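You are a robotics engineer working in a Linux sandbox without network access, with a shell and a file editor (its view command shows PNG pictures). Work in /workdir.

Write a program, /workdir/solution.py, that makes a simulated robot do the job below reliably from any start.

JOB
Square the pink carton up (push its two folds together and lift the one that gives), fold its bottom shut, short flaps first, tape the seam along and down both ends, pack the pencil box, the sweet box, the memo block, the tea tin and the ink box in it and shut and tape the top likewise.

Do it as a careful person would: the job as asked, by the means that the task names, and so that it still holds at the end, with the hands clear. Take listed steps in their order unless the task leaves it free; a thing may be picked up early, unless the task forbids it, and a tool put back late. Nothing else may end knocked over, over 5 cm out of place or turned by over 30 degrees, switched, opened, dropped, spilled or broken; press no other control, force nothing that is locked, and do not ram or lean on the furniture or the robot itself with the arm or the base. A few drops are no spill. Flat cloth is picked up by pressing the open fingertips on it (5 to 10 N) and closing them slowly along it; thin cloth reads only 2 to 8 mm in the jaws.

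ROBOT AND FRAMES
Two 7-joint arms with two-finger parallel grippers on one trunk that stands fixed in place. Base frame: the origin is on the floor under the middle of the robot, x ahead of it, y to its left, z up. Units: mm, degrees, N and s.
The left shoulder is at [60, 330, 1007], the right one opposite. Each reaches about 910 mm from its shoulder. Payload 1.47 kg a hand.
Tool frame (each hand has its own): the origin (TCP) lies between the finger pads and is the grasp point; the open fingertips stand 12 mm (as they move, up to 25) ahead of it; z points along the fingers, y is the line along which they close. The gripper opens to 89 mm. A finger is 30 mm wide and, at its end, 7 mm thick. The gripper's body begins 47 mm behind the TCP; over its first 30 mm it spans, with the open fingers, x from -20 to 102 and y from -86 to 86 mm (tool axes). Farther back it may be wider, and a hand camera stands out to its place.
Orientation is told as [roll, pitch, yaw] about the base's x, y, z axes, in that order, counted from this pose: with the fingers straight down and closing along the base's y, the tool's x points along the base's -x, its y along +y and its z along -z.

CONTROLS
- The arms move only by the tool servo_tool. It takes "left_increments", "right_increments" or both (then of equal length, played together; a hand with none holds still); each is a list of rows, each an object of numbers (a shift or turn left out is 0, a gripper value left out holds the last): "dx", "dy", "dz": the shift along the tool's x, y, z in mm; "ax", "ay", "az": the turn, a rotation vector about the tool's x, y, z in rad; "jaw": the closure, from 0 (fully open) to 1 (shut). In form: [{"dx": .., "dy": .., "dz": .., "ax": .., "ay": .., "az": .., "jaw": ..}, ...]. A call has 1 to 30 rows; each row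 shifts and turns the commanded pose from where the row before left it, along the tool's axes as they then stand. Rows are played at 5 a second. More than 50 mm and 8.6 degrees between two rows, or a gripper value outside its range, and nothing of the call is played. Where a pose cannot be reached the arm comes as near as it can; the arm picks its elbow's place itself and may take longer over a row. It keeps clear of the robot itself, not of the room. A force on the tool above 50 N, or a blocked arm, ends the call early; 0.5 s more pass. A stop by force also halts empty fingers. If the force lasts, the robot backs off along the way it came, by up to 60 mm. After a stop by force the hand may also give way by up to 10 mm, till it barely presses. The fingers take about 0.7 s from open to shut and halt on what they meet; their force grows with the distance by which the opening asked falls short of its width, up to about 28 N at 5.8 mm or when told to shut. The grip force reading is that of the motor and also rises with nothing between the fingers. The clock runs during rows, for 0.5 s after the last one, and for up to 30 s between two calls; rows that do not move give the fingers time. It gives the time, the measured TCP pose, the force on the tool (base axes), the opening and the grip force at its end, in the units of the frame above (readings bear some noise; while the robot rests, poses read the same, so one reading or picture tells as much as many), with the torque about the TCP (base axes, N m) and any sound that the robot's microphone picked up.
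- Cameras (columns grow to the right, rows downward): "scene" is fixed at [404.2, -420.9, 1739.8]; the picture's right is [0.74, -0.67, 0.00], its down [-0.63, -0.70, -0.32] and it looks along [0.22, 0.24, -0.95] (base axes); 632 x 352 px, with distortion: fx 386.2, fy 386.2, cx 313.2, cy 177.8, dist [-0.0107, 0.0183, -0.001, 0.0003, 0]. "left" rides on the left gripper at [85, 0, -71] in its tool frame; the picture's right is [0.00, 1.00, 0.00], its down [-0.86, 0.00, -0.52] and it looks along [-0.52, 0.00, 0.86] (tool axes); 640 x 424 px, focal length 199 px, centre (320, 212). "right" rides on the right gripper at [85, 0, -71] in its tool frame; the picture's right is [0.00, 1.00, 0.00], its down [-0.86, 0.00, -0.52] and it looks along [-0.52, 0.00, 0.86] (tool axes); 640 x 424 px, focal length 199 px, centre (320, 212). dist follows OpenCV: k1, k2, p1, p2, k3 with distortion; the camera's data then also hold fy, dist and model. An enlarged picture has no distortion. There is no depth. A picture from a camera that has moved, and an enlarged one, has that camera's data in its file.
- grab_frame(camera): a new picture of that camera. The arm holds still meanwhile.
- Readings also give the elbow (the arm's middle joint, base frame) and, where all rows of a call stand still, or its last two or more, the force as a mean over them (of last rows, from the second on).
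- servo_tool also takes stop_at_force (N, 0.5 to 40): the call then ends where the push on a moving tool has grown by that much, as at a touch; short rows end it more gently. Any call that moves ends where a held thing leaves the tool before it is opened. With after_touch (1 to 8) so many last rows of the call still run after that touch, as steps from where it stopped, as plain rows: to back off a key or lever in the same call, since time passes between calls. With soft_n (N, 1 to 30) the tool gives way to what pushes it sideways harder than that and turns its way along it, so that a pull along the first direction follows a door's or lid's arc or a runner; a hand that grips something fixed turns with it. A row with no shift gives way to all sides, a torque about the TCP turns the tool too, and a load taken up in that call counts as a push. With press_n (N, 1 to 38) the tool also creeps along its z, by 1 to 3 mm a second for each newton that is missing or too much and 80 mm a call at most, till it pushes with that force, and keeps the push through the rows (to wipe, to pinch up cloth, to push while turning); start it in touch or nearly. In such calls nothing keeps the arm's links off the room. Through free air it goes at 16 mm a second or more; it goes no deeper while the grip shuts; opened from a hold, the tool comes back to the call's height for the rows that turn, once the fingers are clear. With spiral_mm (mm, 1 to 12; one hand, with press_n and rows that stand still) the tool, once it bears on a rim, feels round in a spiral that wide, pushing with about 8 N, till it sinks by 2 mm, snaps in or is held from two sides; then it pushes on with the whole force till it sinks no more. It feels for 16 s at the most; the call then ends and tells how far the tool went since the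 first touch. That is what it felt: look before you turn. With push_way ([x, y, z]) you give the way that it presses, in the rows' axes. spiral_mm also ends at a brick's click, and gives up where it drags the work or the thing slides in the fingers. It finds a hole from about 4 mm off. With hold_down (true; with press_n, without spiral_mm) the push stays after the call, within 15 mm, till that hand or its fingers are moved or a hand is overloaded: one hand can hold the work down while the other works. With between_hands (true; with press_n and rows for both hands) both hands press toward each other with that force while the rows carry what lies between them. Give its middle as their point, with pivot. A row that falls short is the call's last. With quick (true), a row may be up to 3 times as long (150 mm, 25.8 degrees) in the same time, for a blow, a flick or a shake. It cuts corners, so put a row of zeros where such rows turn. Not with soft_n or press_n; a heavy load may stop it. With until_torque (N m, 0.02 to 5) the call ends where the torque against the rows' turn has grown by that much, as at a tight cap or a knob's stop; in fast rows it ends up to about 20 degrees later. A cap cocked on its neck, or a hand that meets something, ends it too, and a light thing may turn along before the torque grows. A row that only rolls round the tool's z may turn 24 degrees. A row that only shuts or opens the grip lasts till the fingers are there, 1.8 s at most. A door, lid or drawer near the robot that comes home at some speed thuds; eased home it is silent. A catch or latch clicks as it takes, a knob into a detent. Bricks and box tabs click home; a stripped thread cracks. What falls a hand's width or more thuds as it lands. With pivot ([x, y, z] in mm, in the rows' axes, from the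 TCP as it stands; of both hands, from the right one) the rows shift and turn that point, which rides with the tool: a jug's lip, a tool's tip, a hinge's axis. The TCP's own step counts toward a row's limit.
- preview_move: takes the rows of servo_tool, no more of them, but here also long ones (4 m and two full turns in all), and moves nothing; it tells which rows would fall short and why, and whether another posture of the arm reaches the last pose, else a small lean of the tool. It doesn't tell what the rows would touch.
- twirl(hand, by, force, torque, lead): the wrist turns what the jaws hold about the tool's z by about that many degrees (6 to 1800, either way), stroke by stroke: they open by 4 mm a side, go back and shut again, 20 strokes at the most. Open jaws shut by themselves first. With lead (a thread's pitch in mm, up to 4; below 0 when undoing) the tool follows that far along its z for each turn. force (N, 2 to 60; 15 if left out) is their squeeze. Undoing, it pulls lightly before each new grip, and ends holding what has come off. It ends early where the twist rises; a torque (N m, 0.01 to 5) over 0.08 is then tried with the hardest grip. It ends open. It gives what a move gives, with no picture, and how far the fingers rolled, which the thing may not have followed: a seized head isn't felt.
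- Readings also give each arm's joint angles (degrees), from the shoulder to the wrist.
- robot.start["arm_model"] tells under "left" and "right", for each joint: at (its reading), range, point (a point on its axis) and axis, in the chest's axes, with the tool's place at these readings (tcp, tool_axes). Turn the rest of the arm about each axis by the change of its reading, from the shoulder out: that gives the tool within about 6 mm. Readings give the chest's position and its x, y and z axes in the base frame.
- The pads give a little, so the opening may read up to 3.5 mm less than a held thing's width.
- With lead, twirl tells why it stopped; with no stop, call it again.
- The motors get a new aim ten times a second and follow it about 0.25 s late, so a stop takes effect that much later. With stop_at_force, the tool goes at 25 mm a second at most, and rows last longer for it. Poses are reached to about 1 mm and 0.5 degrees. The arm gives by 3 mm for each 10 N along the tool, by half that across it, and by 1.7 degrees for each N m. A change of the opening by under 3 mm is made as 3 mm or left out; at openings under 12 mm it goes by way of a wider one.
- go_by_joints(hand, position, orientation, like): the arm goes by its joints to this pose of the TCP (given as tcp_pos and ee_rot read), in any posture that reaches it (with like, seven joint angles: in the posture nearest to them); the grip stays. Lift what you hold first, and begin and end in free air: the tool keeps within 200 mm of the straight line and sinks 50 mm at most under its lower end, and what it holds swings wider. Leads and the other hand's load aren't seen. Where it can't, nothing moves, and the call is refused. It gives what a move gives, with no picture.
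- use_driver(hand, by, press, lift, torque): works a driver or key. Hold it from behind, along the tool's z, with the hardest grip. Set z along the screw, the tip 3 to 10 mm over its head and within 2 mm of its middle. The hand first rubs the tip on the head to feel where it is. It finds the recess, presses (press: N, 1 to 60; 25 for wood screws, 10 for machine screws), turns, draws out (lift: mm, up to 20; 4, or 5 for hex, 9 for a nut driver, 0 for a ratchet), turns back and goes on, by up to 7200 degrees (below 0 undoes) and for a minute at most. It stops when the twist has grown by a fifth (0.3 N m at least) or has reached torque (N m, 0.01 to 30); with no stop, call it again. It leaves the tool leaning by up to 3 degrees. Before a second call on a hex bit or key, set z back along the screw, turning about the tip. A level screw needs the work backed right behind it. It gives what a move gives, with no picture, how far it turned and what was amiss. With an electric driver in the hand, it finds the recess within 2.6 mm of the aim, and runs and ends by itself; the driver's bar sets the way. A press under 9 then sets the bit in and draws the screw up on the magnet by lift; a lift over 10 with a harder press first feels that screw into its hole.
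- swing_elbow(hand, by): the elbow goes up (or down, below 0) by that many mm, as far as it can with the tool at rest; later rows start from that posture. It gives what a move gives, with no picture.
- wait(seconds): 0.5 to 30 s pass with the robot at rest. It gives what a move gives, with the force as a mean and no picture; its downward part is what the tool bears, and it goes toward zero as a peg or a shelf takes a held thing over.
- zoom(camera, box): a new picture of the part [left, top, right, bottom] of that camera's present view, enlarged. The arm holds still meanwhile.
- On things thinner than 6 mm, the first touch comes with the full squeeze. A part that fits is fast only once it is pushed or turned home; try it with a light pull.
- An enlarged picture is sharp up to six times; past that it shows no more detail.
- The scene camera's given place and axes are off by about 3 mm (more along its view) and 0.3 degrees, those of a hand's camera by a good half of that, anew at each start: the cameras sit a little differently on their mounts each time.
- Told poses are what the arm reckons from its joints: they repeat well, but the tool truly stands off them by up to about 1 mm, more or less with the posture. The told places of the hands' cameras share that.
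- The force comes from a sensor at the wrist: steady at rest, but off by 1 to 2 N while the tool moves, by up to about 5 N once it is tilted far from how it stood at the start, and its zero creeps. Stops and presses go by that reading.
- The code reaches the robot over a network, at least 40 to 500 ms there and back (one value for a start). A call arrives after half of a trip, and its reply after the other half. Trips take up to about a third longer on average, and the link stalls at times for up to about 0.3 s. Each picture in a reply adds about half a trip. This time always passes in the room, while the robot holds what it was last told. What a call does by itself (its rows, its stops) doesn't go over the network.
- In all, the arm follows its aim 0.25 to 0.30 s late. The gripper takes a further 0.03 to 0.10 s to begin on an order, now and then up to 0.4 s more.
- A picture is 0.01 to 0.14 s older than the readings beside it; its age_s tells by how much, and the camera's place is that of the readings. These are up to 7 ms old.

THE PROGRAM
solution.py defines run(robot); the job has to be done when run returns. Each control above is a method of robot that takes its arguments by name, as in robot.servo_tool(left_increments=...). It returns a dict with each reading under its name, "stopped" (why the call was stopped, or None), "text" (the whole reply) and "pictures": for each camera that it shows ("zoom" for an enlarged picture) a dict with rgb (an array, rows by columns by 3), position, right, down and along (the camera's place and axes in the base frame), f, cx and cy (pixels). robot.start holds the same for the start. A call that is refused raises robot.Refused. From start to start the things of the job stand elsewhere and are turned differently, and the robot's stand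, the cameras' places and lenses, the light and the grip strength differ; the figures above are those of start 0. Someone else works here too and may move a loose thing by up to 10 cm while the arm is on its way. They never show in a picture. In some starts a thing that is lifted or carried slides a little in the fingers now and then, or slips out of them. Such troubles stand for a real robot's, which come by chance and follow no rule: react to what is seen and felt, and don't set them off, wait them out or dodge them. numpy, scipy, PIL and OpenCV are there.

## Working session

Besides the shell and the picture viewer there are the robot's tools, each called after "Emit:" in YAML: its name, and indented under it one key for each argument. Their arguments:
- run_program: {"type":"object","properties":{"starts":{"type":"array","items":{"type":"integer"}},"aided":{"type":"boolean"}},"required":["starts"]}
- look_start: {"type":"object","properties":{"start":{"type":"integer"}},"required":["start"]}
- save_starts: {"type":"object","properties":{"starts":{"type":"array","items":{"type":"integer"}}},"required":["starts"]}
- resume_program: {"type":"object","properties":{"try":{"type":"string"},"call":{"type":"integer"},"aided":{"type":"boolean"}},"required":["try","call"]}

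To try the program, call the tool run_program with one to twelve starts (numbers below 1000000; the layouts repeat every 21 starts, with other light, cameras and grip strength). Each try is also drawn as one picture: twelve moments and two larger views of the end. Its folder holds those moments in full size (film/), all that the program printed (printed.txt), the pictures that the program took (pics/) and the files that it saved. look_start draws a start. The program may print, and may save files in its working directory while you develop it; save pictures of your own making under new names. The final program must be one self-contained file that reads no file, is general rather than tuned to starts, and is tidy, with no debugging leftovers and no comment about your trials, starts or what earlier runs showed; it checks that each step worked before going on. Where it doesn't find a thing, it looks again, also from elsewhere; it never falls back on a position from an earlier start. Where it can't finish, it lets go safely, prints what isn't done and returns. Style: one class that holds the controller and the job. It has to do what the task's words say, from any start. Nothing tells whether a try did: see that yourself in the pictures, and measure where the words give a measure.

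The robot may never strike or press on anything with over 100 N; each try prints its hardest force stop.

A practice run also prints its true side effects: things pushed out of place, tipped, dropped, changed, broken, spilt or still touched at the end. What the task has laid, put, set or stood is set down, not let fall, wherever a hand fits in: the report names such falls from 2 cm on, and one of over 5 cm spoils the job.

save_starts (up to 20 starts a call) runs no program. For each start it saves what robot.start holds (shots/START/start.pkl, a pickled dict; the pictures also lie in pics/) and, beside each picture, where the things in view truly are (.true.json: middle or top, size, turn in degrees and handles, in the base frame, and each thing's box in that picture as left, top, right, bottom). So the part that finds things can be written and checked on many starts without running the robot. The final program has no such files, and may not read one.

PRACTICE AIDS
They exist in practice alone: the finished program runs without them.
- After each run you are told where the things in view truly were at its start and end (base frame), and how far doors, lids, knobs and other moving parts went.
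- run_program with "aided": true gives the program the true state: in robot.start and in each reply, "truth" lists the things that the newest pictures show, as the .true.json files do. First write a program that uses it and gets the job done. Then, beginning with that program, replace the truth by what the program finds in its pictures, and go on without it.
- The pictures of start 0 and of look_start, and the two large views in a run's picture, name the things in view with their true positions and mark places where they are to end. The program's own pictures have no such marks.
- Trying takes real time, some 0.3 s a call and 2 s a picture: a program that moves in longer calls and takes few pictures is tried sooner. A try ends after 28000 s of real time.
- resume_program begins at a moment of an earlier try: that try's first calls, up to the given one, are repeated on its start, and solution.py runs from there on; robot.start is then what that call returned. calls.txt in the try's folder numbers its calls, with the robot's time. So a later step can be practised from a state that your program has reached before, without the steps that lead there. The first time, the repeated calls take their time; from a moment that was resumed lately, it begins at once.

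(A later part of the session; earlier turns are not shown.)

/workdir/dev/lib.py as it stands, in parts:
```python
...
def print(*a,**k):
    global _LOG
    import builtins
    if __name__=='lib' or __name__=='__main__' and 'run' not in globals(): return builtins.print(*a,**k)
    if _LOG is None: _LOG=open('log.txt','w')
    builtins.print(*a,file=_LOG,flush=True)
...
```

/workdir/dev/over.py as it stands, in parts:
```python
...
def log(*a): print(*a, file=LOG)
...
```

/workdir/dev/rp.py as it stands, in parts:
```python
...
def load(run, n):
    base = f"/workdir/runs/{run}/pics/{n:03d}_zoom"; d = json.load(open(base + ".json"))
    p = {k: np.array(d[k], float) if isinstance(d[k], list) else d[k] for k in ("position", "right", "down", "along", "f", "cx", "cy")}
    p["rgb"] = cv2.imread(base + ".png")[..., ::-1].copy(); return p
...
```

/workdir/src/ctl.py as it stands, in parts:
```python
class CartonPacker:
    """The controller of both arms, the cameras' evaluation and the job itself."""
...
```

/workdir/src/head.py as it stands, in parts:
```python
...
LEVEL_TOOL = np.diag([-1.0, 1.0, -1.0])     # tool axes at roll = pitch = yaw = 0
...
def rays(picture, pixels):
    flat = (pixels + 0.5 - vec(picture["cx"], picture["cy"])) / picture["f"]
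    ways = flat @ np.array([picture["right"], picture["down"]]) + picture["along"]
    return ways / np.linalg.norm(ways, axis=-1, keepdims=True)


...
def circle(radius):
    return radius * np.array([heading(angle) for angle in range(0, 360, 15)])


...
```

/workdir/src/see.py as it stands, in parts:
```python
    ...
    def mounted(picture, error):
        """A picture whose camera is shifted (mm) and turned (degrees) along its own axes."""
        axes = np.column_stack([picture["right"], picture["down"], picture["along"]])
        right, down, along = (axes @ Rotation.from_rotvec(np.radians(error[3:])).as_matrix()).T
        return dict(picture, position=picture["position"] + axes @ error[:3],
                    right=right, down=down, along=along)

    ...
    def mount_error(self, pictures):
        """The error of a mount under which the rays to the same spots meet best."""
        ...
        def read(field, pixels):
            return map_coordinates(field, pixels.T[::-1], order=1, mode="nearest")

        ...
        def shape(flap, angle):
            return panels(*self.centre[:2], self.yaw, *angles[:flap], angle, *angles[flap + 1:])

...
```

```bash
cd /workdir; grep -H mount runs/077*/log.txt; ls runs/077_start1024/cal*; grep -n "def " src/see.py; sed -n 1,125p src/see.py
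```

```text
runs/077_start1024/log.txt:  mount [-0.55 -4.87 -6.19 -0.07  0.11 -0.25]
runs/077_start1024/log.txt:  mount [ 1.67  2.04  2.67 -0.15  0.03 -0.09]
runs/077_start1033/log.txt:  mount [-2.22 -2.77  0.68  0.1  -0.05  0.05]
runs/077_start1033/log.txt:  mount [-0.83 -4.39  1.33  0.04 -0.04 -0.01]
runs/077_start1024/cal2.pkl
runs/077_start1024/cal3.pkl
runs/077_start1024/calls.txt
3:    def view(self, camera, points, margin=40):
21:    def mounted(picture, error):
28:    def calibrate(self):
59:    def mount_error(self, pictures):
72:        def skews(error):
90:    def tint(self, picture):
108:    def scale(picture, point):
113:    def coloured(picture, name):
136:    def blobs(mask, speck, gap):
145:    def filled(picture, outlines):
152:    def distances(mask):
157:    def fit(self, sights, panels, guess, slack):
164:        def edges(values):
168:        def read(field, pixels):
186:            def gaps(values):
191:            def misses(values):
201:    def find_table_edge(self):
217:    def good_panels(self, name, size):
221:    def good_outlines(self, picture, name):
259:    def find_good(self, picture, name, rough=False):
295:    def box_tops(self, picture, size):
305:        def blur(field, down, across):
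327:    def examine(self, pictures, name, least=0.55):
342:    def sight_good(self, name, camera="left"):
345:    def look_down(self, point, height=300):
353:    def survey_goods(self):
377:    def fell_into_carton(self, name):
384:    def is_flat(self):
387:    def on_carton(self, picture, outline):
393:    def tube_panels(x, y, yaw, angle):
406:    def box_panels(level, x, y, yaw, *angles):
421:    def pink_sight(self, camera, panels, margin, weight=1.0):
438:    def watch(self, way=Y, height=370):
451:    def fit_carton(self, panels, way=Y, angles=(), slack=60, height=370):
474:    def still_there(self):
481:    def find_flat(self):
497:    def look_at_tube(self, angle):
502:    def look_at_end(self):
508:    def look_at_box(self, level, short, long):
519:        def shape(flap, angle):
522:        def misfit(flap, angle):
536:    def gun_parts(self, picture):
548:    def gun_seen(self, picture):
570:    def standing_gun(self, pictures):
581:    def find_gun(self):
599:    def sight_gun(self, middle, yaw):
603:    def sight_grip(self):
607:        def hub(values):
621:    def tape_runs(self, picture, start, end, across):
630:    def is_taped(self, level):
    # ------------------------------------------------------------------ seeing

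    def view(self, camera, points, margin=40):
        """An enlarged picture of the part of a camera's view in which these points lie."""
        lens = dict(self.robot.start["pictures"][camera])
        if camera in SIDE:
            (was, before), (position, axes) = self.start_pose[camera], self.pose(camera)
            turn = axes @ before.T
            lens.update({key: turn @ lens[key] for key in ("right", "down", "along")},
                        position=position + turn @ (lens["position"] - was))
        around = np.reshape(points, (-1, 1, 3)) + oblong(2 * margin, 2 * margin)
        pixels = project(lens, around.reshape(-1, 3))
        size = vec(*lens["rgb"].shape[1::-1])
        low = np.clip(pixels.min(axis=0), 0, size - 60)
        high = np.clip(pixels.max(axis=0), low + 50, size - 1)
        box = [int(value) for value in (*low, *high)]
        picture = self.robot.zoom(camera=camera, box=box)["pictures"]["zoom"]
        return self.tint(self.mounted(picture, self.mount[camera]))

    @staticmethod
    def mounted(picture, error):
        """A picture whose camera is shifted (mm) and turned (degrees) along its own axes."""
        axes = np.column_stack([picture["right"], picture["down"], picture["along"]])
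        right, down, along = (axes @ Rotation.from_rotvec(np.radians(error[3:])).as_matrix()).T
        return dict(picture, position=picture["position"] + axes @ error[:3],
                    right=right, down=down, along=along)

    def calibrate(self):
        """Find how the hand cameras sit on their mounts, from views of the room in four poses."""
        self.go_to_rest()
        self.mount["scene"] = np.zeros(6)
        scene = self.view("scene", GOODS_AREA)
        pictures = {hand: [] for hand in SIDE}
        for x, y, z, yaw, lean in ((440, 330, 330, -45, 45), (520, 220, 260, 5, 40),
                                   (440, 190, 340, 25, 60), (500, 300, 250, -25, 22)):
            poses = {hand: (vec(x, side * y, TABLE + z),
                            leaning(heading(side * yaw), lean, heading(side * yaw)), OPEN)
                     for hand, side in SIDE.items()}
            self.move(**poses, step=45)
            self.wait(0.6)
            for hand in SIDE:
                pictures[hand].append(self.robot.zoom(camera=hand, box=[80, 0, 560, 300])["pictures"]["zoom"])
        for hand in SIDE:
            self.mount[hand] = self.mount_error(pictures[hand])
        self.find_table_edge()
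        # The scene camera is shifted till it sees the goods where the left camera does.
        near, offsets = self.view("left", GOODS_AREA), []
        for name in GOODS:
            if self.find_good(scene, name):
                seen = self.goods[name][0]
                if self.find_good(near, name) and np.linalg.norm(self.goods[name][0] - seen) < 25:
                    offsets.append(self.goods[name][0] - seen)
        if offsets:
            self.mount["scene"][:3] = [np.median(offsets, axis=0) @ scene[axis]
                                       for axis in ("right", "down", "along")]
        self.goods.clear()
        self.go_to_rest()

    def mount_error(self, pictures):
        """The error of a mount under which the rays to the same spots meet best."""
        sift = cv2.SIFT_create(contrastThreshold=0.015, enable_precise_upscale=True)
        spots = [sift.detectAndCompute(cv2.cvtColor(picture["rgb"], cv2.COLOR_RGB2GRAY), None)
                 for picture in pictures]
        pairs = []
        for i, j in combinations(range(len(pictures)), 2):
            matches = cv2.BFMatcher().knnMatch(spots[i][1], spots[j][1], k=2)
            pixels = np.array([(spots[i][0][best.queryIdx].pt, spots[j][0][best.trainIdx].pt)
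                               for best, second in matches if best.distance < 0.8 * second.distance])
            if len(pixels):
                pairs.append((i, j, pixels[np.linalg.norm(pixels[:, 0] - pixels[:, 1], axis=1) > 5]))

        def skews(error):
            views = [self.mounted(picture, error) for picture in pictures]
            angles = []
            for i, j, pixels in pairs:
                base = views[j]["position"] - views[i]["position"]
                one, two = rays(views[i], pixels[:, 0]), rays(views[j], pixels[:, 1])
                spread = np.hypot(*(np.linalg.norm(np.cross(base, ray), axis=1) for ray in (one, two)))
                angles.append(np.degrees(np.cross(one, two) @ base / spread))
            return np.concatenate(angles)

        error, usual = np.zeros(6), vec(2, 2, 3, 0.25, 0.25, 0.25)
        if pairs:
            for limit in (1.0, 0.3):
                sound = np.abs(skews(error)) < limit
                error = least_squares(lambda error: np.r_[skews(error)[sound] / (limit / 3), error / usual],
                                      error, loss="soft_l1").x
        return error

    def tint(self, picture):
        """Add each pixel's colour and brightness against the table's, and its place on it."""
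        smooth = cv2.GaussianBlur(picture["rgb"].astype(np.float32), (0, 0), 1.0)
        light = np.log(smooth + 8)
        glare = smooth[..., 0] > np.percentile(smooth[..., 0], 99.7) - 6
        colour = light[..., 0] - light[..., 1] + 1j * (light[..., 2] - light[..., 1])
        rows, columns = np.indices(colour.shape)
        floor = on_plane(picture, np.stack([columns, rows], axis=-1), TABLE)
        bare = ((np.abs(floor[..., 0] - 700) < 195) & (floor[..., 1] > -650)
                & (floor[..., 1] < min(self.table_edge - 10, 480))
                & (colour.real + colour.imag < 0.2) & (colour.imag - colour.real < 0.35)
                & (light[..., 1] > 4.4))
        bare = next(part for part in (bare & ~glare, bare, bare | True) if part.sum() > 1000)
        table = np.median(colour.real[bare]) + 1j * np.median(colour.imag[bare])
        return dict(picture, colour=colour - table, floor=floor, glare=glare,
                    light=light[..., 1] - np.median(light[..., 1][bare]))

    @staticmethod
    def scale(picture, point):
        """Millimetres to a pixel at a point."""
        return max((point - picture["position"]) @ picture["along"], 30) / picture["f"]

    @staticmethod
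    def coloured(picture, name):
        colour = picture["colour"]
        red, blue = colour.real, colour.imag
        if name == "carton":
            # Sun and shade trade red for blue, so their sum tells pink best.
            mask = ((red + blue > np.where(picture["glare"], 0.11, 0.21))
                    & (blue > 0.2 * red - 0.03) & (blue < 0.3) & (red < 0.62))
        elif name == "sweet box":
            # White is only a little bluer than the table next to it, and so are some shadows.
            bare = np.float32((np.abs(colour) < 0.12) & (blue < 0.04))
            reach = (int(0.2 * picture["f"]),) * 2
            table = cv2.blur(blue * bare, reach) / (cv2.blur(bare, reach) + 0.02)
            least = 0.056 - 0.08 * np.minimum(picture["light"], 0)
```

```bash
cd /workdir; cat > dev/calstat.py <<'EOF'
import re,glob,numpy as np
rows=[]
for f in sorted(glob.glob('/workdir/runs/*/log.txt')):
    t=open(f).read()
    m=re.findall(r'mount \[(.*?)\]',t)
    if len(m)<2 or int(f.split('/')[-2][:3])<49: continue
    L,R=[np.array(x.split(),float) for x in m[-2:]]
    i=t.find('STAGE 10'); j=t.find('STAGE 19')
    if i<0: continue
    seg=t[i:j if j>0 else None]
    box=np.array([[int(a),int(b)] for a,b in re.findall(r'look_at_box.*? e\[(-?\d+), (-?\d+)\]',seg)])
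    g=np.array([[int(a),int(b)] for a,b in re.findall(r'sight_good_l (?:swe|pen).*? e\[(-?\d+), (-?\d+)\]',seg)])
    if not len(box) or not len(g): continue
    tx=lambda e:-0.86*e[1]-0.52*e[2]
    print(f.split('/')[-2],'L',np.round(L,1),'R',np.round(R,1),'tx %.1f %.1f'%(tx(L),tx(R)),'box',np.median(box,0),'good',np.median(g,0))
    rows.append([*L,*R])
rows=np.array(rows); print(rows.mean(0).round(2)); print(rows.std(0).round(2))
EOF
python3 dev/calstat.py | sed 's/  */ /g'; sed -n 420,534p src/see.py
```

```text
049_start0 L [-0.2 -1.6 -2. -0.1 -0.1 0. ] R [ 0.3 -1.4 -0.8 0.1 0. 0. ] tx 2.4 1.7 box [ 2. -1.] good [-1. 0.]
049_start20 L [ 1. 0. 0.5 -0. 0.1 -0.1] R [ 0.2 -0.8 0.8 -0. 0.1 0.2] tx -0.3 0.2 box [3. 0.] good [0. 0.]
049_start38 L [-0. 0.4 -2.6 0. -0. 0.2] R [-1.5 1.5 -0.1 0.2 0.2 -0.1] tx 1.0 -1.3 box [ 0. -1.] good [-1.5 0. ]
049_start47 L [ 0.9 0.2 -1.7 -0.2 -0.1 0.1] R [ 2.2 -1.1 0.8 -0.1 0. 0.1] tx 0.7 0.5 box [1. 1.] good [-0.5 0.5]
053_start0 L [-0.9 -1.2 -2.1 -0. -0. 0. ] R [ 1.2 -2.9 -0.3 -0.1 -0. 0. ] tx 2.2 2.6 box [ 0. -0.5] good [-1. 0.5]
053_start14 L [ 0.9 -0.5 -2. 0.1 0. 0. ] R [ 1.6 0.2 1.3 0.1 -0. -0.1] tx 1.5 -0.8 box [2.5 1.5] good [-0.5 0. ]
053_start22 L [-1. 0.8 0.2 -0.1 0. 0.3] R [ 0.2 -0.9 -0.7 -0.1 0.1 0.1] tx -0.8 1.1 box [2. 0.] good [0. 2.]
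053_start9 L [ 0.5 -0.4 1.7 -0. -0.1 0.2] R [ 0.4 1.4 -0.1 0.1 0.1 -0.2] tx -0.5 -1.2 box [1. 0.] good [0. 0.5]
058_start24 L [-0.9 -0. 0.6 0.1 0.2 0.1] R [ 2.7 0.6 1.6 0.2 0. -0. ] tx -0.3 -1.3 box [ 2. -1.] good [0. 1.]
058_start25 L [-1.6 0. -1. -0. -0.2 -0. ] R [ 0.5 1.4 -2.4 -0.2 -0.1 0.1] tx 0.5 0.1 box [2. 0.] good [-2. 1.5]
058_start27 L [ 0. -1.6 -1.9 -0.1 -0.1 0.1] R [ 1. -0.1 5.9 -0. -0. -0.1] tx 2.4 -2.9 box [ 2. -0.5] good [0. 0.]
058_start29 L [ 0.3 -1.6 -1.5 -0. 0.2 0. ] R [-0.2 -2.4 -0.7 -0.1 -0.1 0. ] tx 2.1 2.5 box [2. 0.] good [-0.5 1. ]
058_start31 L [ 1.6 -0.8 -3.5 0. -0. -0. ] R [ 0.4 0.5 0.7 -0.2 0. 0. ] tx 2.5 -0.8 box [3. 0.] good [ 0. -1.]
058_start32 L [ 2.2 -0.9 -2.1 0.1 0.1 0. ] R [ 0.2 -0.2 -4.8 0.1 0.1 0.1] tx 1.9 2.7 box [1.5 0. ] good [-0.5 0. ]
058_start36 L [ 0.9 -0.6 -3.2 -0. -0.1 0.1] R [ 2.9 -1.7 1.8 -0.1 -0.1 -0.1] tx 2.1 0.5 box [2. 1.] good [-1. 0.]
058_start39 L [-0.6 -1.9 0.1 -0.1 -0. -0.1] R [ 2.7 1.4 -1.7 -0.1 -0.1 -0.2] tx 1.6 -0.3 box [-1. 0.] good [0. 0.5]
058_start40 L [-0.1 -1.5 -1.2 -0.2 0.2 0.1] R [-0.3 -1. -2.2 -0.1 -0.1 -0. ] tx 2.0 2.0 box [ 3. -0.5] good [ 0. -1.]
059_start42 L [-2.1 1.6 -3.7 0.2 -0.1 0. ] R [ 0.3 -1.4 3.4 0.1 -0. 0.1] tx 0.5 -0.6 box [0. 0.] good [-1. 1.5]
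059_start43 L [ 1.4 1. -4.6 0.3 0. -0. ] R [ 1.6 -0.1 -2.7 0.2 -0.2 -0. ] tx 1.5 1.5 box [2.5 0. ] good [ 0. -1.5]
059_start49 L [-1. -1.6 1.6 0.1 -0. 0.1] R [-0.7 -0.6 1.6 -0. 0. -0.2] tx 0.5 -0.3 box [0. 2.] good [0. 3.]
059_start54 L [-0.6 -1.4 0.2 -0. -0.2 -0.2] R [-0.7 0.4 0.5 -0. -0.2 -0.2] tx 1.1 -0.6 box [2. 0.] good [0. 0.]
059_start55 L [ 0.6 1.6 2.4 -0. -0. 0.4] R [ 1.6 0.7 3.9 -0. -0.1 -0. ] tx -2.6 -2.7 box [2.5 1. ] good [-3. 1.]
059_start56 L [ 1. 1.2 -3.7 0. -0.2 -0.1] R [ 2.1 -0. 1.1 0.2 0.1 -0.1] tx 0.9 -0.5 box [ 2. -0.5] good [-2. 0.5]
059_start57 L [-1.5 0.3 -2.1 0.2 -0. 0.1] R [-0.2 -0.1 1.9 0.2 0. -0.1] tx 0.8 -0.9 box [ 1. -1.] good [-1. 1.5]
059_start58 L [-1. 2.5 -4. 0. 0. 0.1] R [ 0.9 -1.2 2.1 -0.3 -0. -0. ] tx -0.1 -0.1 box [ 1.5 -0.5] good [ 0. -1.]
059_start59 L [ 0.4 -3.7 1.5 0. 0.2 0. ] R [-1.2 -1. 0.4 0. -0. 0.2] tx 2.4 0.7 box [3.5 0. ] good [2.5 0. ]
059_start65 L [ 2. -0.9 -0.6 0. -0.2 -0.2] R [ 0.6 0.6 -1.2 0.1 0.1 -0.2] tx 1.1 0.1 box [2. 0.] good [ 1. -0.5]
059_start68 L [ 0.5 -0.8 0.6 -0. -0. 0.2] R [ 0.6 2.6 -0.4 0.4 0.1 -0.1] tx 0.4 -2.1 box [0. 0.] good [-4. 0.]
065_start103 L [ 2.3 -0.1 -2.1 -0.2 0. -0.1] R [-0.3 -0.9 -1.6 0.1 -0. 0. ] tx 1.2 1.6 box [ 3. -2.] good [ 0. -0.5]
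065_start106 L [ 1.2 0.1 -0.5 -0.1 -0. 0. ] R [ 1.1 -2.1 0.3 0. 0. 0.1] tx 0.1 1.7 box [4. 0.] good [1. 1.]
065_start108 L [ 1.8 -0.7 -0.9 0. -0.1 0.1] R [ 2.1 -3.3 -0.9 0.1 -0.1 -0. ] tx 1.0 3.3 box [1.5 0. ] good [ 0. -0.5]
065_start112 L [ 0.8 0.9 -1.7 0.1 0.1 0. ] R [-0.8 -0.6 -5.6 -0. 0.1 -0. ] tx 0.1 3.4 box [3. 1.] good [-0.5 0.5]
065_start119 L [-0.8 -2.2 1.8 -0.1 0. -0.1] R [ 0.4 1. 1. 0.1 -0. -0. ] tx 0.9 -1.3 box [1. 0.] good [0. 1.]
065_start23 L [ 0. -1.1 1.3 0. 0.1 0. ] R [ 1.6 -2.6 -0.8 0.1 0.3 0. ] tx 0.2 2.7 box [1. 0.] good [-0.5 1.5]
065_start68 L [ 0.6 -0.2 -1. -0. 0. 0.3] R [ 1.4 1.6 1. 0.2 0. -0.3] tx 0.8 -1.9 box [0. 0.] good [-2.5 1. ]
065_start76 L [ 1.1 -0.8 -2.4 -0.1 -0. -0. ] R [ 1.5 -2. 2.3 -0. 0.1 -0.2] tx 2.0 0.5 box [ 3. -1.] good [-1. -0.5]
065_start86 L [ 0.2 -1. 2.4 -0.1 -0.3 0.2] R [ 1.3 -2.3 0. -0.2 0. -0.3] tx -0.4 2.0 box [ 0. -1.] good [1. 1.]
065_start91 L [ 0.4 -0.3 -0. 0. -0.1 -0.1] R [-1.1 -0.6 -3.7 0. 0.2 0.3] tx 0.3 2.5 box [ 3. -1.5] good [-1. 1.]
065_start94 L [-0. 0.4 -2.7 0.3 -0.1 0.2] R [ 0.6 -0.8 -0.1 -0.1 0.2 -0.2] tx 1.0 0.8 box [1.5 1. ] good [-1. -1.]
067_start106 L [ 1.6 0.2 -1.2 -0.1 -0.1 -0. ] R [ 0. -1.1 0.1 0.1 0.1 0. ] tx 0.4 0.9 box [2. 0.] good [ 0. -1.5]
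067_start113 L [ 0.1 -0.8 0.2 -0.3 0.1 0.1] R [ 1.6 1.7 0.9 0.1 -0.1 0.1] tx 0.6 -1.9 box [-1. 2.] good [ 1. -1.5]
067_start115 L [ 1.3 -1.6 0.6 0.1 -0.2 0. ] R [ 0.4 2.7 -0.9 0.1 0.2 0.2] tx 1.0 -1.8 box [3. 1.] good [-0.5 -1. ]
067_start116 L [ 1.9 -0.6 -3.3 -0.1 0.1 -0.1] R [-0.4 0.5 -3.2 -0. 0.2 -0.1] tx 2.3 1.2 box [ 4. -1.] good [-0.5 -0.5]
067_start117 L [-0.3 -0.3 1.4 0.2 -0. 0.3] R [ 0.5 -1.3 2.8 -0. 0. -0.1] tx -0.5 -0.3 box [ 2.5 -1. ] good [-1. 2.]
067_start119 L [ 1.3 -0.7 0.2 0. -0. -0.1] R [ 2.3 0.4 1.9 0. -0.1 -0. ] tx 0.5 -1.3 box [2. 0.] good [-1. -1.]
067_start52 L [-0.1 1.5 -2.3 -0.1 -0.1 0. ] R [-0.6 0.5 1.2 0.4 0.1 -0.3] tx -0.1 -1.0 box [ 1. -2.] good [-0.5 -1. ]
067_start64 L [ 0.2 -0.3 -1. 0. -0. 0.1] R [-1.1 2.4 -1.1 -0. 0. 0. ] tx 0.8 -1.5 box [ 1. -2.] good [-1. -0.5]
067_start88 L [ 0.3 -2.1 -2.4 -0.1 0.1 -0. ] R [-0.8 -1.7 1.8 -0.1 -0.2 0.2] tx 3.0 0.5 box [ 3. -1.] good [1.5 2. ]
067_start91 L [-0.7 -0.4 1.1 0. -0.1 -0.1] R [ 0.8 -0.9 -1.2 -0.1 0.1 0.3] tx -0.3 1.4 box [ 1. -0.5] good [-0.5 0.5]
067_start94 L [ 0.8 0.5 -3.2 0.3 -0.2 0.1] R [-1.7 0.5 -3.1 -0.1 0.2 -0.2] tx 1.2 1.2 box [2.5 1. ] good [-1.5 -2. ]
077_start1024 L [-0.6 -4.9 -6.2 -0.1 0.1 -0.2] R [ 1.7 2. 2.7 -0.2 0. -0.1] tx 7.4 -3.1 box [0. 5.] good [4. 0.]
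[ 0.31 -0.5 -1.09 0. -0.02 0.04 0.58 -0.25 0.07 0.02 0.02 -0.03]
[1.01 1.27 1.93 0.12 0.11 0.13 1.13 1.44 2.14 0.13 0.11 0.14]

    def pink_sight(self, camera, panels, margin, weight=1.0):
        """A camera's sight of the pink patches that belong to a carton expected as `panels`."""
        picture = self.view(camera, panels, margin)
        pixel = self.scale(picture, panels.mean(axis=(0, 1)))
        expected = self.filled(picture, project(picture, panels))
        red, blue = picture["colour"].real, picture["colour"].imag
        # Sun bleaches the carton nearly white, and the vivid goods' patterns blur to pink.
        bleached = picture["glare"] & (blue > 0.08) & (red + blue > 0.04)
        vivid = np.uint8((red > 0.62) | (blue > 0.3))
        mask = self.coloured(picture, "carton") & (expected | (self.distances(vivid) * pixel > 7))
        picture["sure"] = (mask > 0) | ~bleached
        mask |= bleached & (self.distances(expected) * pixel < 14)
        outlines = self.blobs(mask, 3 / pixel, 7 / pixel)
        outlines = [outline for outline in outlines
                    if (self.filled(picture, [outline]) & expected).sum() * pixel ** 2 > 1500]
        return picture, self.filled(picture, outlines), weight

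    def watch(self, way=Y, height=370):
        """Hold both hands high beside the carton, their cameras toward it."""
        poses = {}
        centre = np.clip(self.centre, vec(520, -130, TABLE), vec(660, 60, TABLE))
        for hand, side in SIDE.items():
            out = side * way
            position = np.minimum(centre + 250 * out + height * Z, vec(610, np.inf, np.inf))
            poses[hand] = position, leaning(-out, 75 - height / 10, out), OPEN
            self.prepare(hand, [poses[hand][:2]])
        self.move(**poses, step=45)
        for hand in SIDE:
            self.settle(hand)

    def fit_carton(self, panels, way=Y, angles=(), slack=60, height=370):
        """Measure the carton's place and yaw with all three cameras; gives its angles and the sights."""
        guess = vec(*self.centre[:2], self.yaw, *angles)
        for margin, aside, least in ((70, 0, 0.6), (140, 0, 0.6), (140, 20, 0.55), (140, -20, 0.5)):
            self.watch(turned(Z, aside) @ way, height)
            picture, mask, _ = scene = self.pink_sight("scene", panels(*guess), margin, 0.2)
            expected = self.filled(picture, project(picture, panels(*guess)))
            # An arm may hide a part of the carton; only pink beyond the guess shows that it has moved.
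            if (mask > expected).sum() > 0.12 * mask.sum():
                middle = panels(*guess)[..., 2].mean()
                seen, was = (on_plane(picture, np.argwhere(part).mean(axis=0)[::-1], middle)
                             for part in (mask, expected))
                guess[:2] += (seen - was)[:2]
            sights = [scene] + [self.pink_sight(hand, panels(*guess), margin) for hand in SIDE]
            for turn in (0, 25, -25):
                start = guess + turn * (np.arange(len(guess)) == 2)
                values, agree = self.fit(sights, lambda values: panels(*values), start, slack)
                if agree > least:
                    self.centre, self.yaw = vec(*values[:2], TABLE), values[2]
                    self.shape = panels(*values)
                    return values[3:], sights
        raise RuntimeError("the carton is not seen as it should be")

    def still_there(self):
        """Whether nothing of the carton shows outside of where it was last seen."""
        picture, mask, _ = self.pink_sight("scene", self.shape, 110)
        pixel = self.scale(picture, self.shape.mean(axis=(0, 1)))
        outside = self.distances(self.filled(picture, project(picture, self.shape))) * pixel > 15
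        return (mask & outside & ~picture["glare"]).sum() * pixel ** 2 < 1500

    def find_flat(self):
        """Find the middle of the flat carton's front wall, and its yaw."""
        area = vec(680, -150, TABLE) + oblong(460, 900)
        for camera in ("scene", "right", "left"):
            if camera == "right":
                self.watch()
            picture = self.view(camera, area)
            for outline in self.blobs(self.coloured(picture, "carton"), 3, 5)[:3]:
                points = on_plane(picture, outline[:, 0], TABLE + 6)
                (x, y), sides, yaw = cv2.minAreaRect(np.float32(points[:, :2]))
                if abs(max(sides) - 357) < 35 and abs(min(sides) - 250) < 35:
                    self.yaw = wrap(yaw + 90 * (sides[0] > sides[1]), 180) - 90
                    self.centre = vec(x, y, TABLE) - heading(self.yaw) * (LEFT_FOLD + RIGHT_FOLD) / 2
                    return
        raise RuntimeError("the flat carton was not found")

    def look_at_tube(self, angle):
        """Measure the lying carton, which is open by about that angle."""
        (self.angle,), _ = self.fit_carton(self.tube_panels, Y, [angle])
        self.look_again = partial(self.look_at_tube, self.angle)

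    def look_at_end(self):
        """Measure the carton that stands on one end, its open top toward the robot."""
        panels = solid(oblong(2 * LONG_HINGE + FLAP, 2 * HALF_WIDE + 2) - FLAP / 2 * X, 2 * HALF_LONG + 2)
        self.fit_carton(partial(placed, panels))
        self.look_again = self.look_at_end

    def look_at_box(self, level, short, long):
        """Measure the standing carton, whose upper flaps should be at these angles.

        Gives the angles that suit the pictures best, in turn from the far flap.
        """
        panels, expected = partial(self.box_panels, level), (short, long) * 2
        # From high up, flaps that lean out have the same outline as upright ones.
        angles, sights = self.fit_carton(panels, self.sides(), expected, vec(60, 60, 30, 4, 4, 4, 4),
                                         290 if long < 0 else 370)
        angles = wrap(angles)

        def shape(flap, angle):
            return panels(*self.centre[:2], self.yaw, *angles[:flap], angle, *angles[flap + 1:])

        def misfit(flap, angle):
            return 20 * abs(angle - expected[flap]) + sum(
                (self.filled(picture, project(picture, shape(flap, angle))) != mask)[picture["sure"]].sum()
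                * weight * self.scale(picture, self.centre + level * Z) ** 2
                for picture, mask, weight in sights)

        for flap in (1, 3, 0, 2):
            angles[flap] = min([angles[flap], *range(-70, 91, 8)], key=partial(misfit, flap))
        self.shape = shape(0, angles[0])
        self.look_again = partial(self.look_at_box, level, short, long)
        # Glare may mislead the search, so the expected angles get their turn when a step keeps failing.
        self.flaps = expected if self.attempt % 3 == 2 else angles
        return angles
```

```bash
cd /workdir; cat dev/rp.py | head -40; cat > dev/calv.py <<'EOF'
import sys,pickle,numpy as np,cv2
src=''.join(open(f'/workdir/src/{n}.py').read() for n in ('head','ctl','see','job'))
exec(src)
P=pickle.load(open(sys.argv[1],'rb'))
self=CartonPacker.__new__(CartonPacker)
sift = cv2.SIFT_create(contrastThreshold=0.015, enable_precise_upscale=True)
spots = [sift.detectAndCompute(cv2.cvtColor(p["rgb"], cv2.COLOR_RGB2GRAY), None) for p in P]
pairs=[]
for i, j in combinations(range(len(P)), 2):
    matches = cv2.BFMatcher().knnMatch(spots[i][1], spots[j][1], k=2)
    pixels = np.array([(spots[i][0][b.queryIdx].pt, spots[j][0][b.trainIdx].pt) for b, s in matches if b.distance < 0.8 * s.distance])
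    pairs.append((i, j, pixels[np.linalg.norm(pixels[:, 0] - pixels[:, 1], axis=1) > 5]))
e=self.mount_error(P); print(e.round(2))
views=[self.mounted(p,e) for p in P]; ims=[p['rgb'][...,::-1].copy() for p in P]
for i,j,px in pairs:
    base = views[j]["position"] - views[i]["position"]
    one, two = rays(views[i], px[:, 0]), rays(views[j], px[:, 1])
    spread = np.hypot(*(np.linalg.norm(np.cross(base, ray), axis=1) for ray in (one, two)))
    a=np.degrees(np.cross(one, two) @ base / spread); ok=abs(a)<0.3
    print(i,j,len(px),ok.sum(),np.median(a[ok]).round(3),np.std(a[ok]).round(3))
    for k,q in ((i,px[ok,0]),(j,px[ok,1])):
        for x,y in q: cv2.circle(ims[k],(int(x),int(y)),3,(0,0,255),-1)
m=np.vstack([np.hstack(ims[:2]),np.hstack(ims[2:4])]); cv2.imwrite('/workdir/m.png',cv2.resize(m,None,fx=1300/m.shape[1],fy=1300/m.shape[1],interpolation=cv2.INTER_AREA))
EOF
python3 dev/calv.py runs/077_start1024/cal2.pkl
```

```text
"""Offline replay helpers for runs of the final build."""
import sys, json, cv2, numpy as np, types
src = "".join(open(f"/workdir/src/{n}.py").read() for n in ("head", "ctl", "see", "job"))
M = types.ModuleType("M"); exec(src, M.__dict__); globals().update({k: v for k, v in M.__dict__.items() if not k.startswith("__")})
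def load(run, n):
    base = f"/workdir/runs/{run}/pics/{n:03d}_zoom"; d = json.load(open(base + ".json"))
    p = {k: np.array(d[k], float) if isinstance(d[k], list) else d[k] for k in ("position", "right", "down", "along", "f", "cx", "cy")}
    p["rgb"] = cv2.imread(base + ".png")[..., ::-1].copy(); return p
class Replay(CartonPacker):
    def __init__(s, run, edge=400):
        s.run = run; s.table_edge = edge; s.goods, s.size, s.packed = {}, dict(GOODS), []
        import glob
        s.numbers = sorted(int(f.split("/")[-1].split("_")[0]) for f in glob.glob(f"/workdir/runs/{run}/pics/*_zoom.png"))
        cal = s.numbers[1:9]
        s.mount = {"scene": np.zeros(6), "left": s.mount_error([load(run, n) for n in cal[::2]]), "right": s.mount_error([load(run, n) for n in cal[1::2]])}
        s.queue = []
    def view(s, camera, points, margin=40):
        return s.tint(s.mounted(load(s.run, s.queue.pop(0)), s.mount[camera]))
    def watch(s, way=None): pass
def draw(s, sights, panels, out="/workdir/m.png"):
    ims = []
    for p, mask, _ in sights:
        im = p["rgb"][..., ::-1].copy()
        cv2.drawContours(im, cv2.findContours(mask, cv2.RETR_LIST, cv2.CHAIN_APPROX_NONE)[0], -1, (0, 255, 0), 1)
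        cv2.drawContours(im, cv2.findContours(s.filled(p, project(p, panels)), cv2.RETR_LIST, cv2.CHAIN_APPROX_NONE)[0], -1, (255, 0, 0), 1)
        ims.append(cv2.copyMakeBorder(im, 0, 424 - im.shape[0], 0, 640 - im.shape[1], 0))
    cv2.imwrite(out, np.hstack(ims))
[-0.55 -4.87 -6.19 -0.07  0.11 -0.25]
0 1 128 63 -0.014 0.076
0 2 106 37 -0.004 0.1
0 3 124 53 0.01 0.081
1 2 123 67 0.002 0.067
1 3 112 53 -0.002 0.07
2 3 83 22 -0.025 0.082
```

View /workdir/m.png

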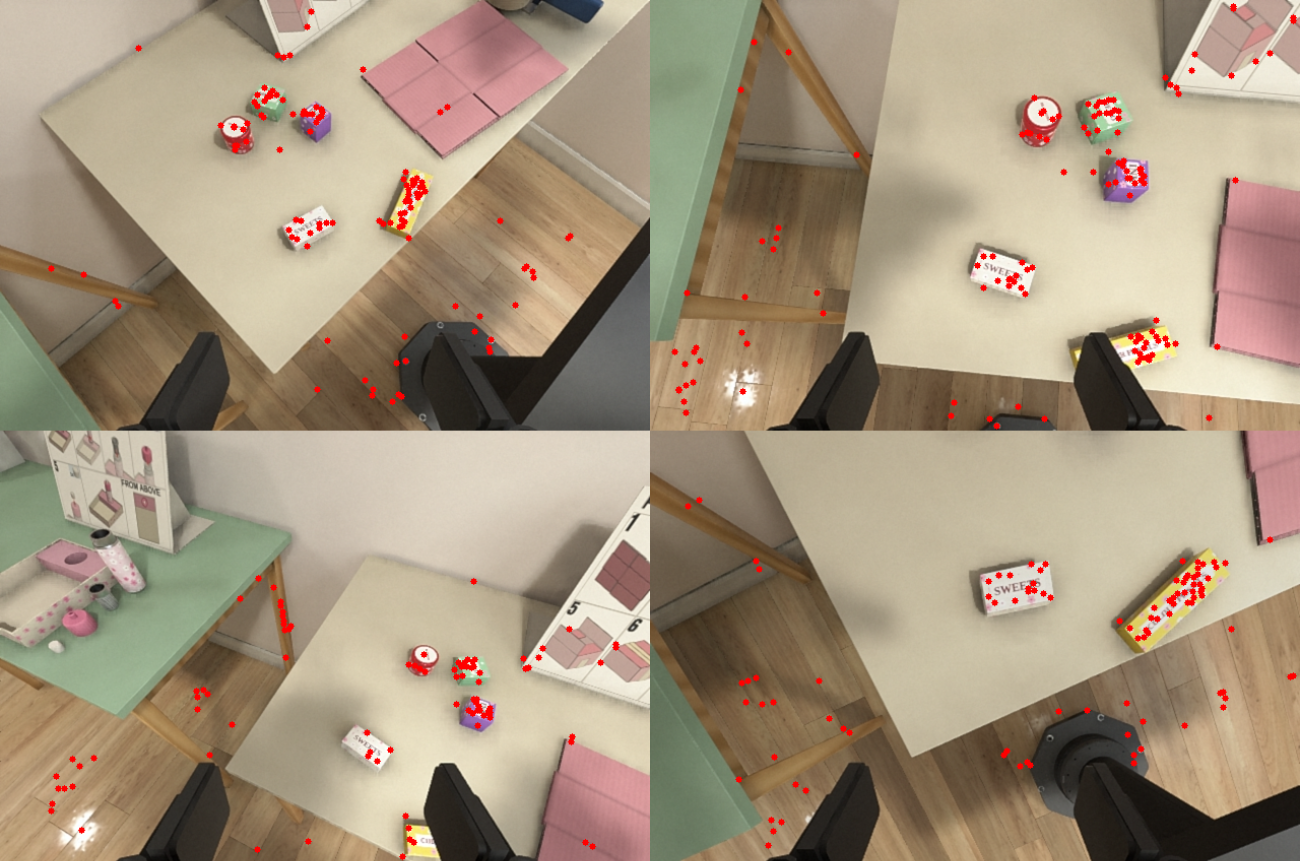

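```bash
cd /workdir
cat > dev/calf.py <<'EOF'
import sys,pickle,numpy as np,cv2,glob,re
src=''.join(open(f'/workdir/src/{n}.py').read() for n in ('head','ctl','see','job'))
exec(src)
def tips(P):
    g=np.max([p['rgb'].max(axis=2) for p in P],axis=0).astype(np.float32)
    return g
out=[];ims=[]
for f in sorted(glob.glob('/workdir/runs/*/log.txt')):
    d=f[:-8]; c=sorted(glob.glob(d+'/cal[0-9]*.pkl'))
    if len(c)!=2: continue
    P=pickle.load(open(c[0],'rb')); g=tips(P)
    if len(ims)==0: print(g.shape,P[0]['f'],P[0]['cx'],P[0]['cy'])
    ims.append(g[280:,120:520])
print(len(ims))
ims=ims[-24:]
cv2.imwrite('/workdir/m.png',np.vstack([np.hstack(ims[i:i+3]) for i in range(0,24,3)]))
EOF
python3 dev/calf.py
```

```text
(424, 640) 265.8 320.0 282.7
94[ WARN:0@3.899] global loadsave.cpp:1063 imwrite_ Unsupported depth image for selected encoder is fallbacked to CV_8U.
```

View /workdir/m.png

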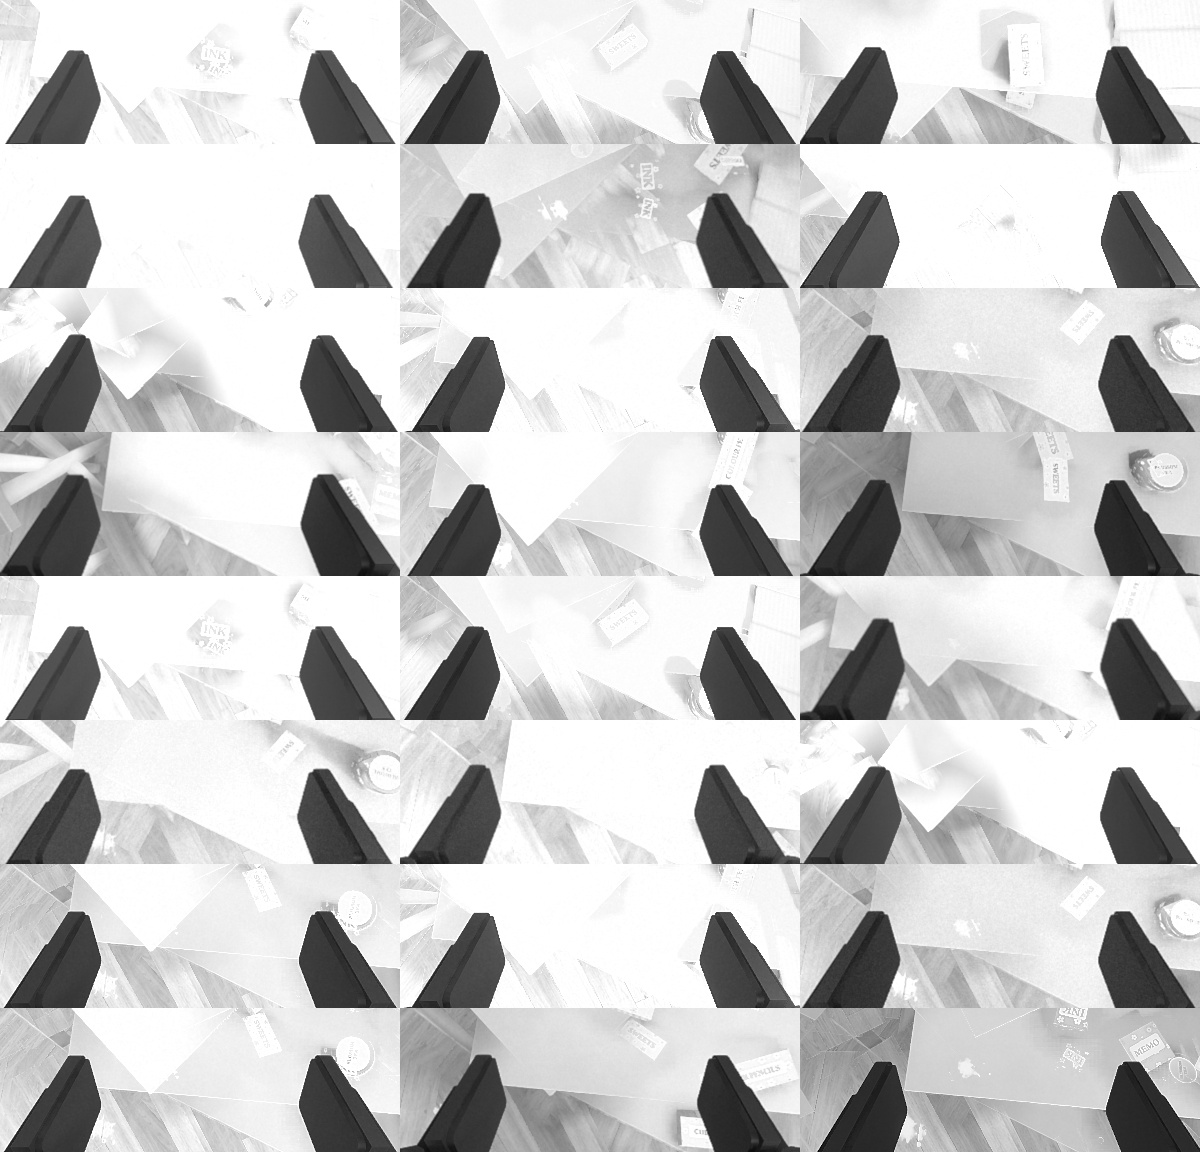

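```bash
cd /workdir; cat > dev/calf.py <<'EOF'
import sys,pickle,numpy as np,cv2,glob,re
src=''.join(open(f'/workdir/src/{n}.py').read() for n in ('head','ctl','see','job'))
exec(src)
for n in (0,1,2,61,62):
    try: s=pickle.load(open(f'/workdir/shots/{n}/start.pkl','rb'))
    except Exception as e: print(n,e); continue
    R=Rotation.from_euler('xyz',s['left_ee_rot'],degrees=True).as_matrix()@LEVEL_TOOL; p=s['pictures']['left']
    print(n,((np.array(p['position'])-s['left_tcp_pos'])@R).round(2),(np.array(p['down'])@R).round(4),(np.array(p['along'])@R).round(4),p['f'],p['cx'],p['cy'])
def tips(P):
    g=np.max([p['rgb'].max(axis=2) for p in P],axis=0).astype(np.float32)
    g=cv2.GaussianBlur(g,(0,0),0.7); out=[]
    for cols in (slice(130,250),slice(390,510)):
        part=g[300:,cols]; part=cv2.resize(part,None,fx=4,fy=4,interpolation=cv2.INTER_LINEAR)
        thr,_=cv2.threshold(part.astype(np.uint8),0,255,cv2.THRESH_OTSU)
        n,lab,st,_=cv2.connectedComponentsWithStats(np.uint8(part<thr)); k=1+st[1:,4].argmax(); x,y,w,h,_=st[k]/4
        out.append((cols.start+(x+w if cols.start<300 else x),300+y))
    p=P[0]; return (np.array(out)-(p['cx'],p['cy']))/p['f']
rows=[];seen=set()
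for f in sorted(glob.glob('/workdir/runs/*/log.txt'))[::-1]:
    d=f[:-8]; c=sorted(glob.glob(d+'/cal[0-9]*.pkl')); n=d.split('start')[-1]
    m=re.findall(r'mount \[(.*?)\]',open(f).read())
    if len(c)!=2 or n in seen or int(d.split('/')[-1][:3])<42: continue
    seen.add(n)
    for h in (0,1):
        P=pickle.load(open(c[h],'rb')); e=np.array(m[h].split(),float)
        rows.append([int(n),h,*e,*tips(P).ravel()])
rows=np.array(rows); np.save('/workdir/dev/calf.npy',rows); print(len(rows))
print('tips mean',rows[:,8:].mean(0).round(4),'std px',(rows[:,8:].std(0)*266).round(2))
A=np.c_[rows[:,2:8],np.ones(len(rows))]; co=np.linalg.lstsq(A,rows[:,8:],rcond=None)[0]
print((co*266).round(2)); res=(rows[:,8:]-A@co)*266; print('res',res.std(0).round(2)); print(res[rows[:,0]==1024].round(1))
EOF
python3 dev/calf.py
```

```text
0 [ 84.32  -0.8  -70.45] [-0.8558 -0.0011 -0.5173] [-0.5173 -0.0016  0.8558] 199.3 320.0 212.0
1 [ 84.1  -0.5 -70.4] [-0.8556  0.0009 -0.5175] [-0.5175 -0.002   0.8556] 199.3 320.0 212.0
2 [ 84.42  -0.72 -69.95] [-8.560e-01  2.000e-04 -5.169e-01] [-0.5169  0.0018  0.856 ] 199.3 320.0 212.0
61 [ 84.2  -0.7 -70.3] [-0.8562  0.0013 -0.5166] [-0.5166 -0.0009  0.8562] 199.3 320.0 212.0
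62 [ 83.98  -0.31 -70.35] [-8.566e-01 -8.000e-04 -5.161e-01] [-5.161e-01 -1.000e-04  8.566e-01] 199.3 320.0 212.0
126
tips mean [-0.3699  0.1705  0.3703  0.1706] std px [2.76 2.74 2.7  2.73]
[[-1.180e+00  1.700e-01 -1.190e+00  9.000e-02]
 [ 1.800e-01 -1.330e+00  2.000e-02 -1.350e+00]
 [-6.900e-01  3.800e-01  6.500e-01  3.700e-01]
 [-2.810e+00  1.174e+01  7.400e-01  1.148e+01]
 [-6.920e+00  8.200e-01 -7.740e+00  1.300e-01]
 [-3.060e+00  2.620e+00 -1.070e+00  5.000e-02]
 [-9.806e+01  4.485e+01  9.964e+01  4.490e+01]]
res [1.75 1.71 1.6  1.69]
[[-0.  -3.2  1.8 -3.5]
 [ 4.  -1.6  0.9 -1.2]]
```

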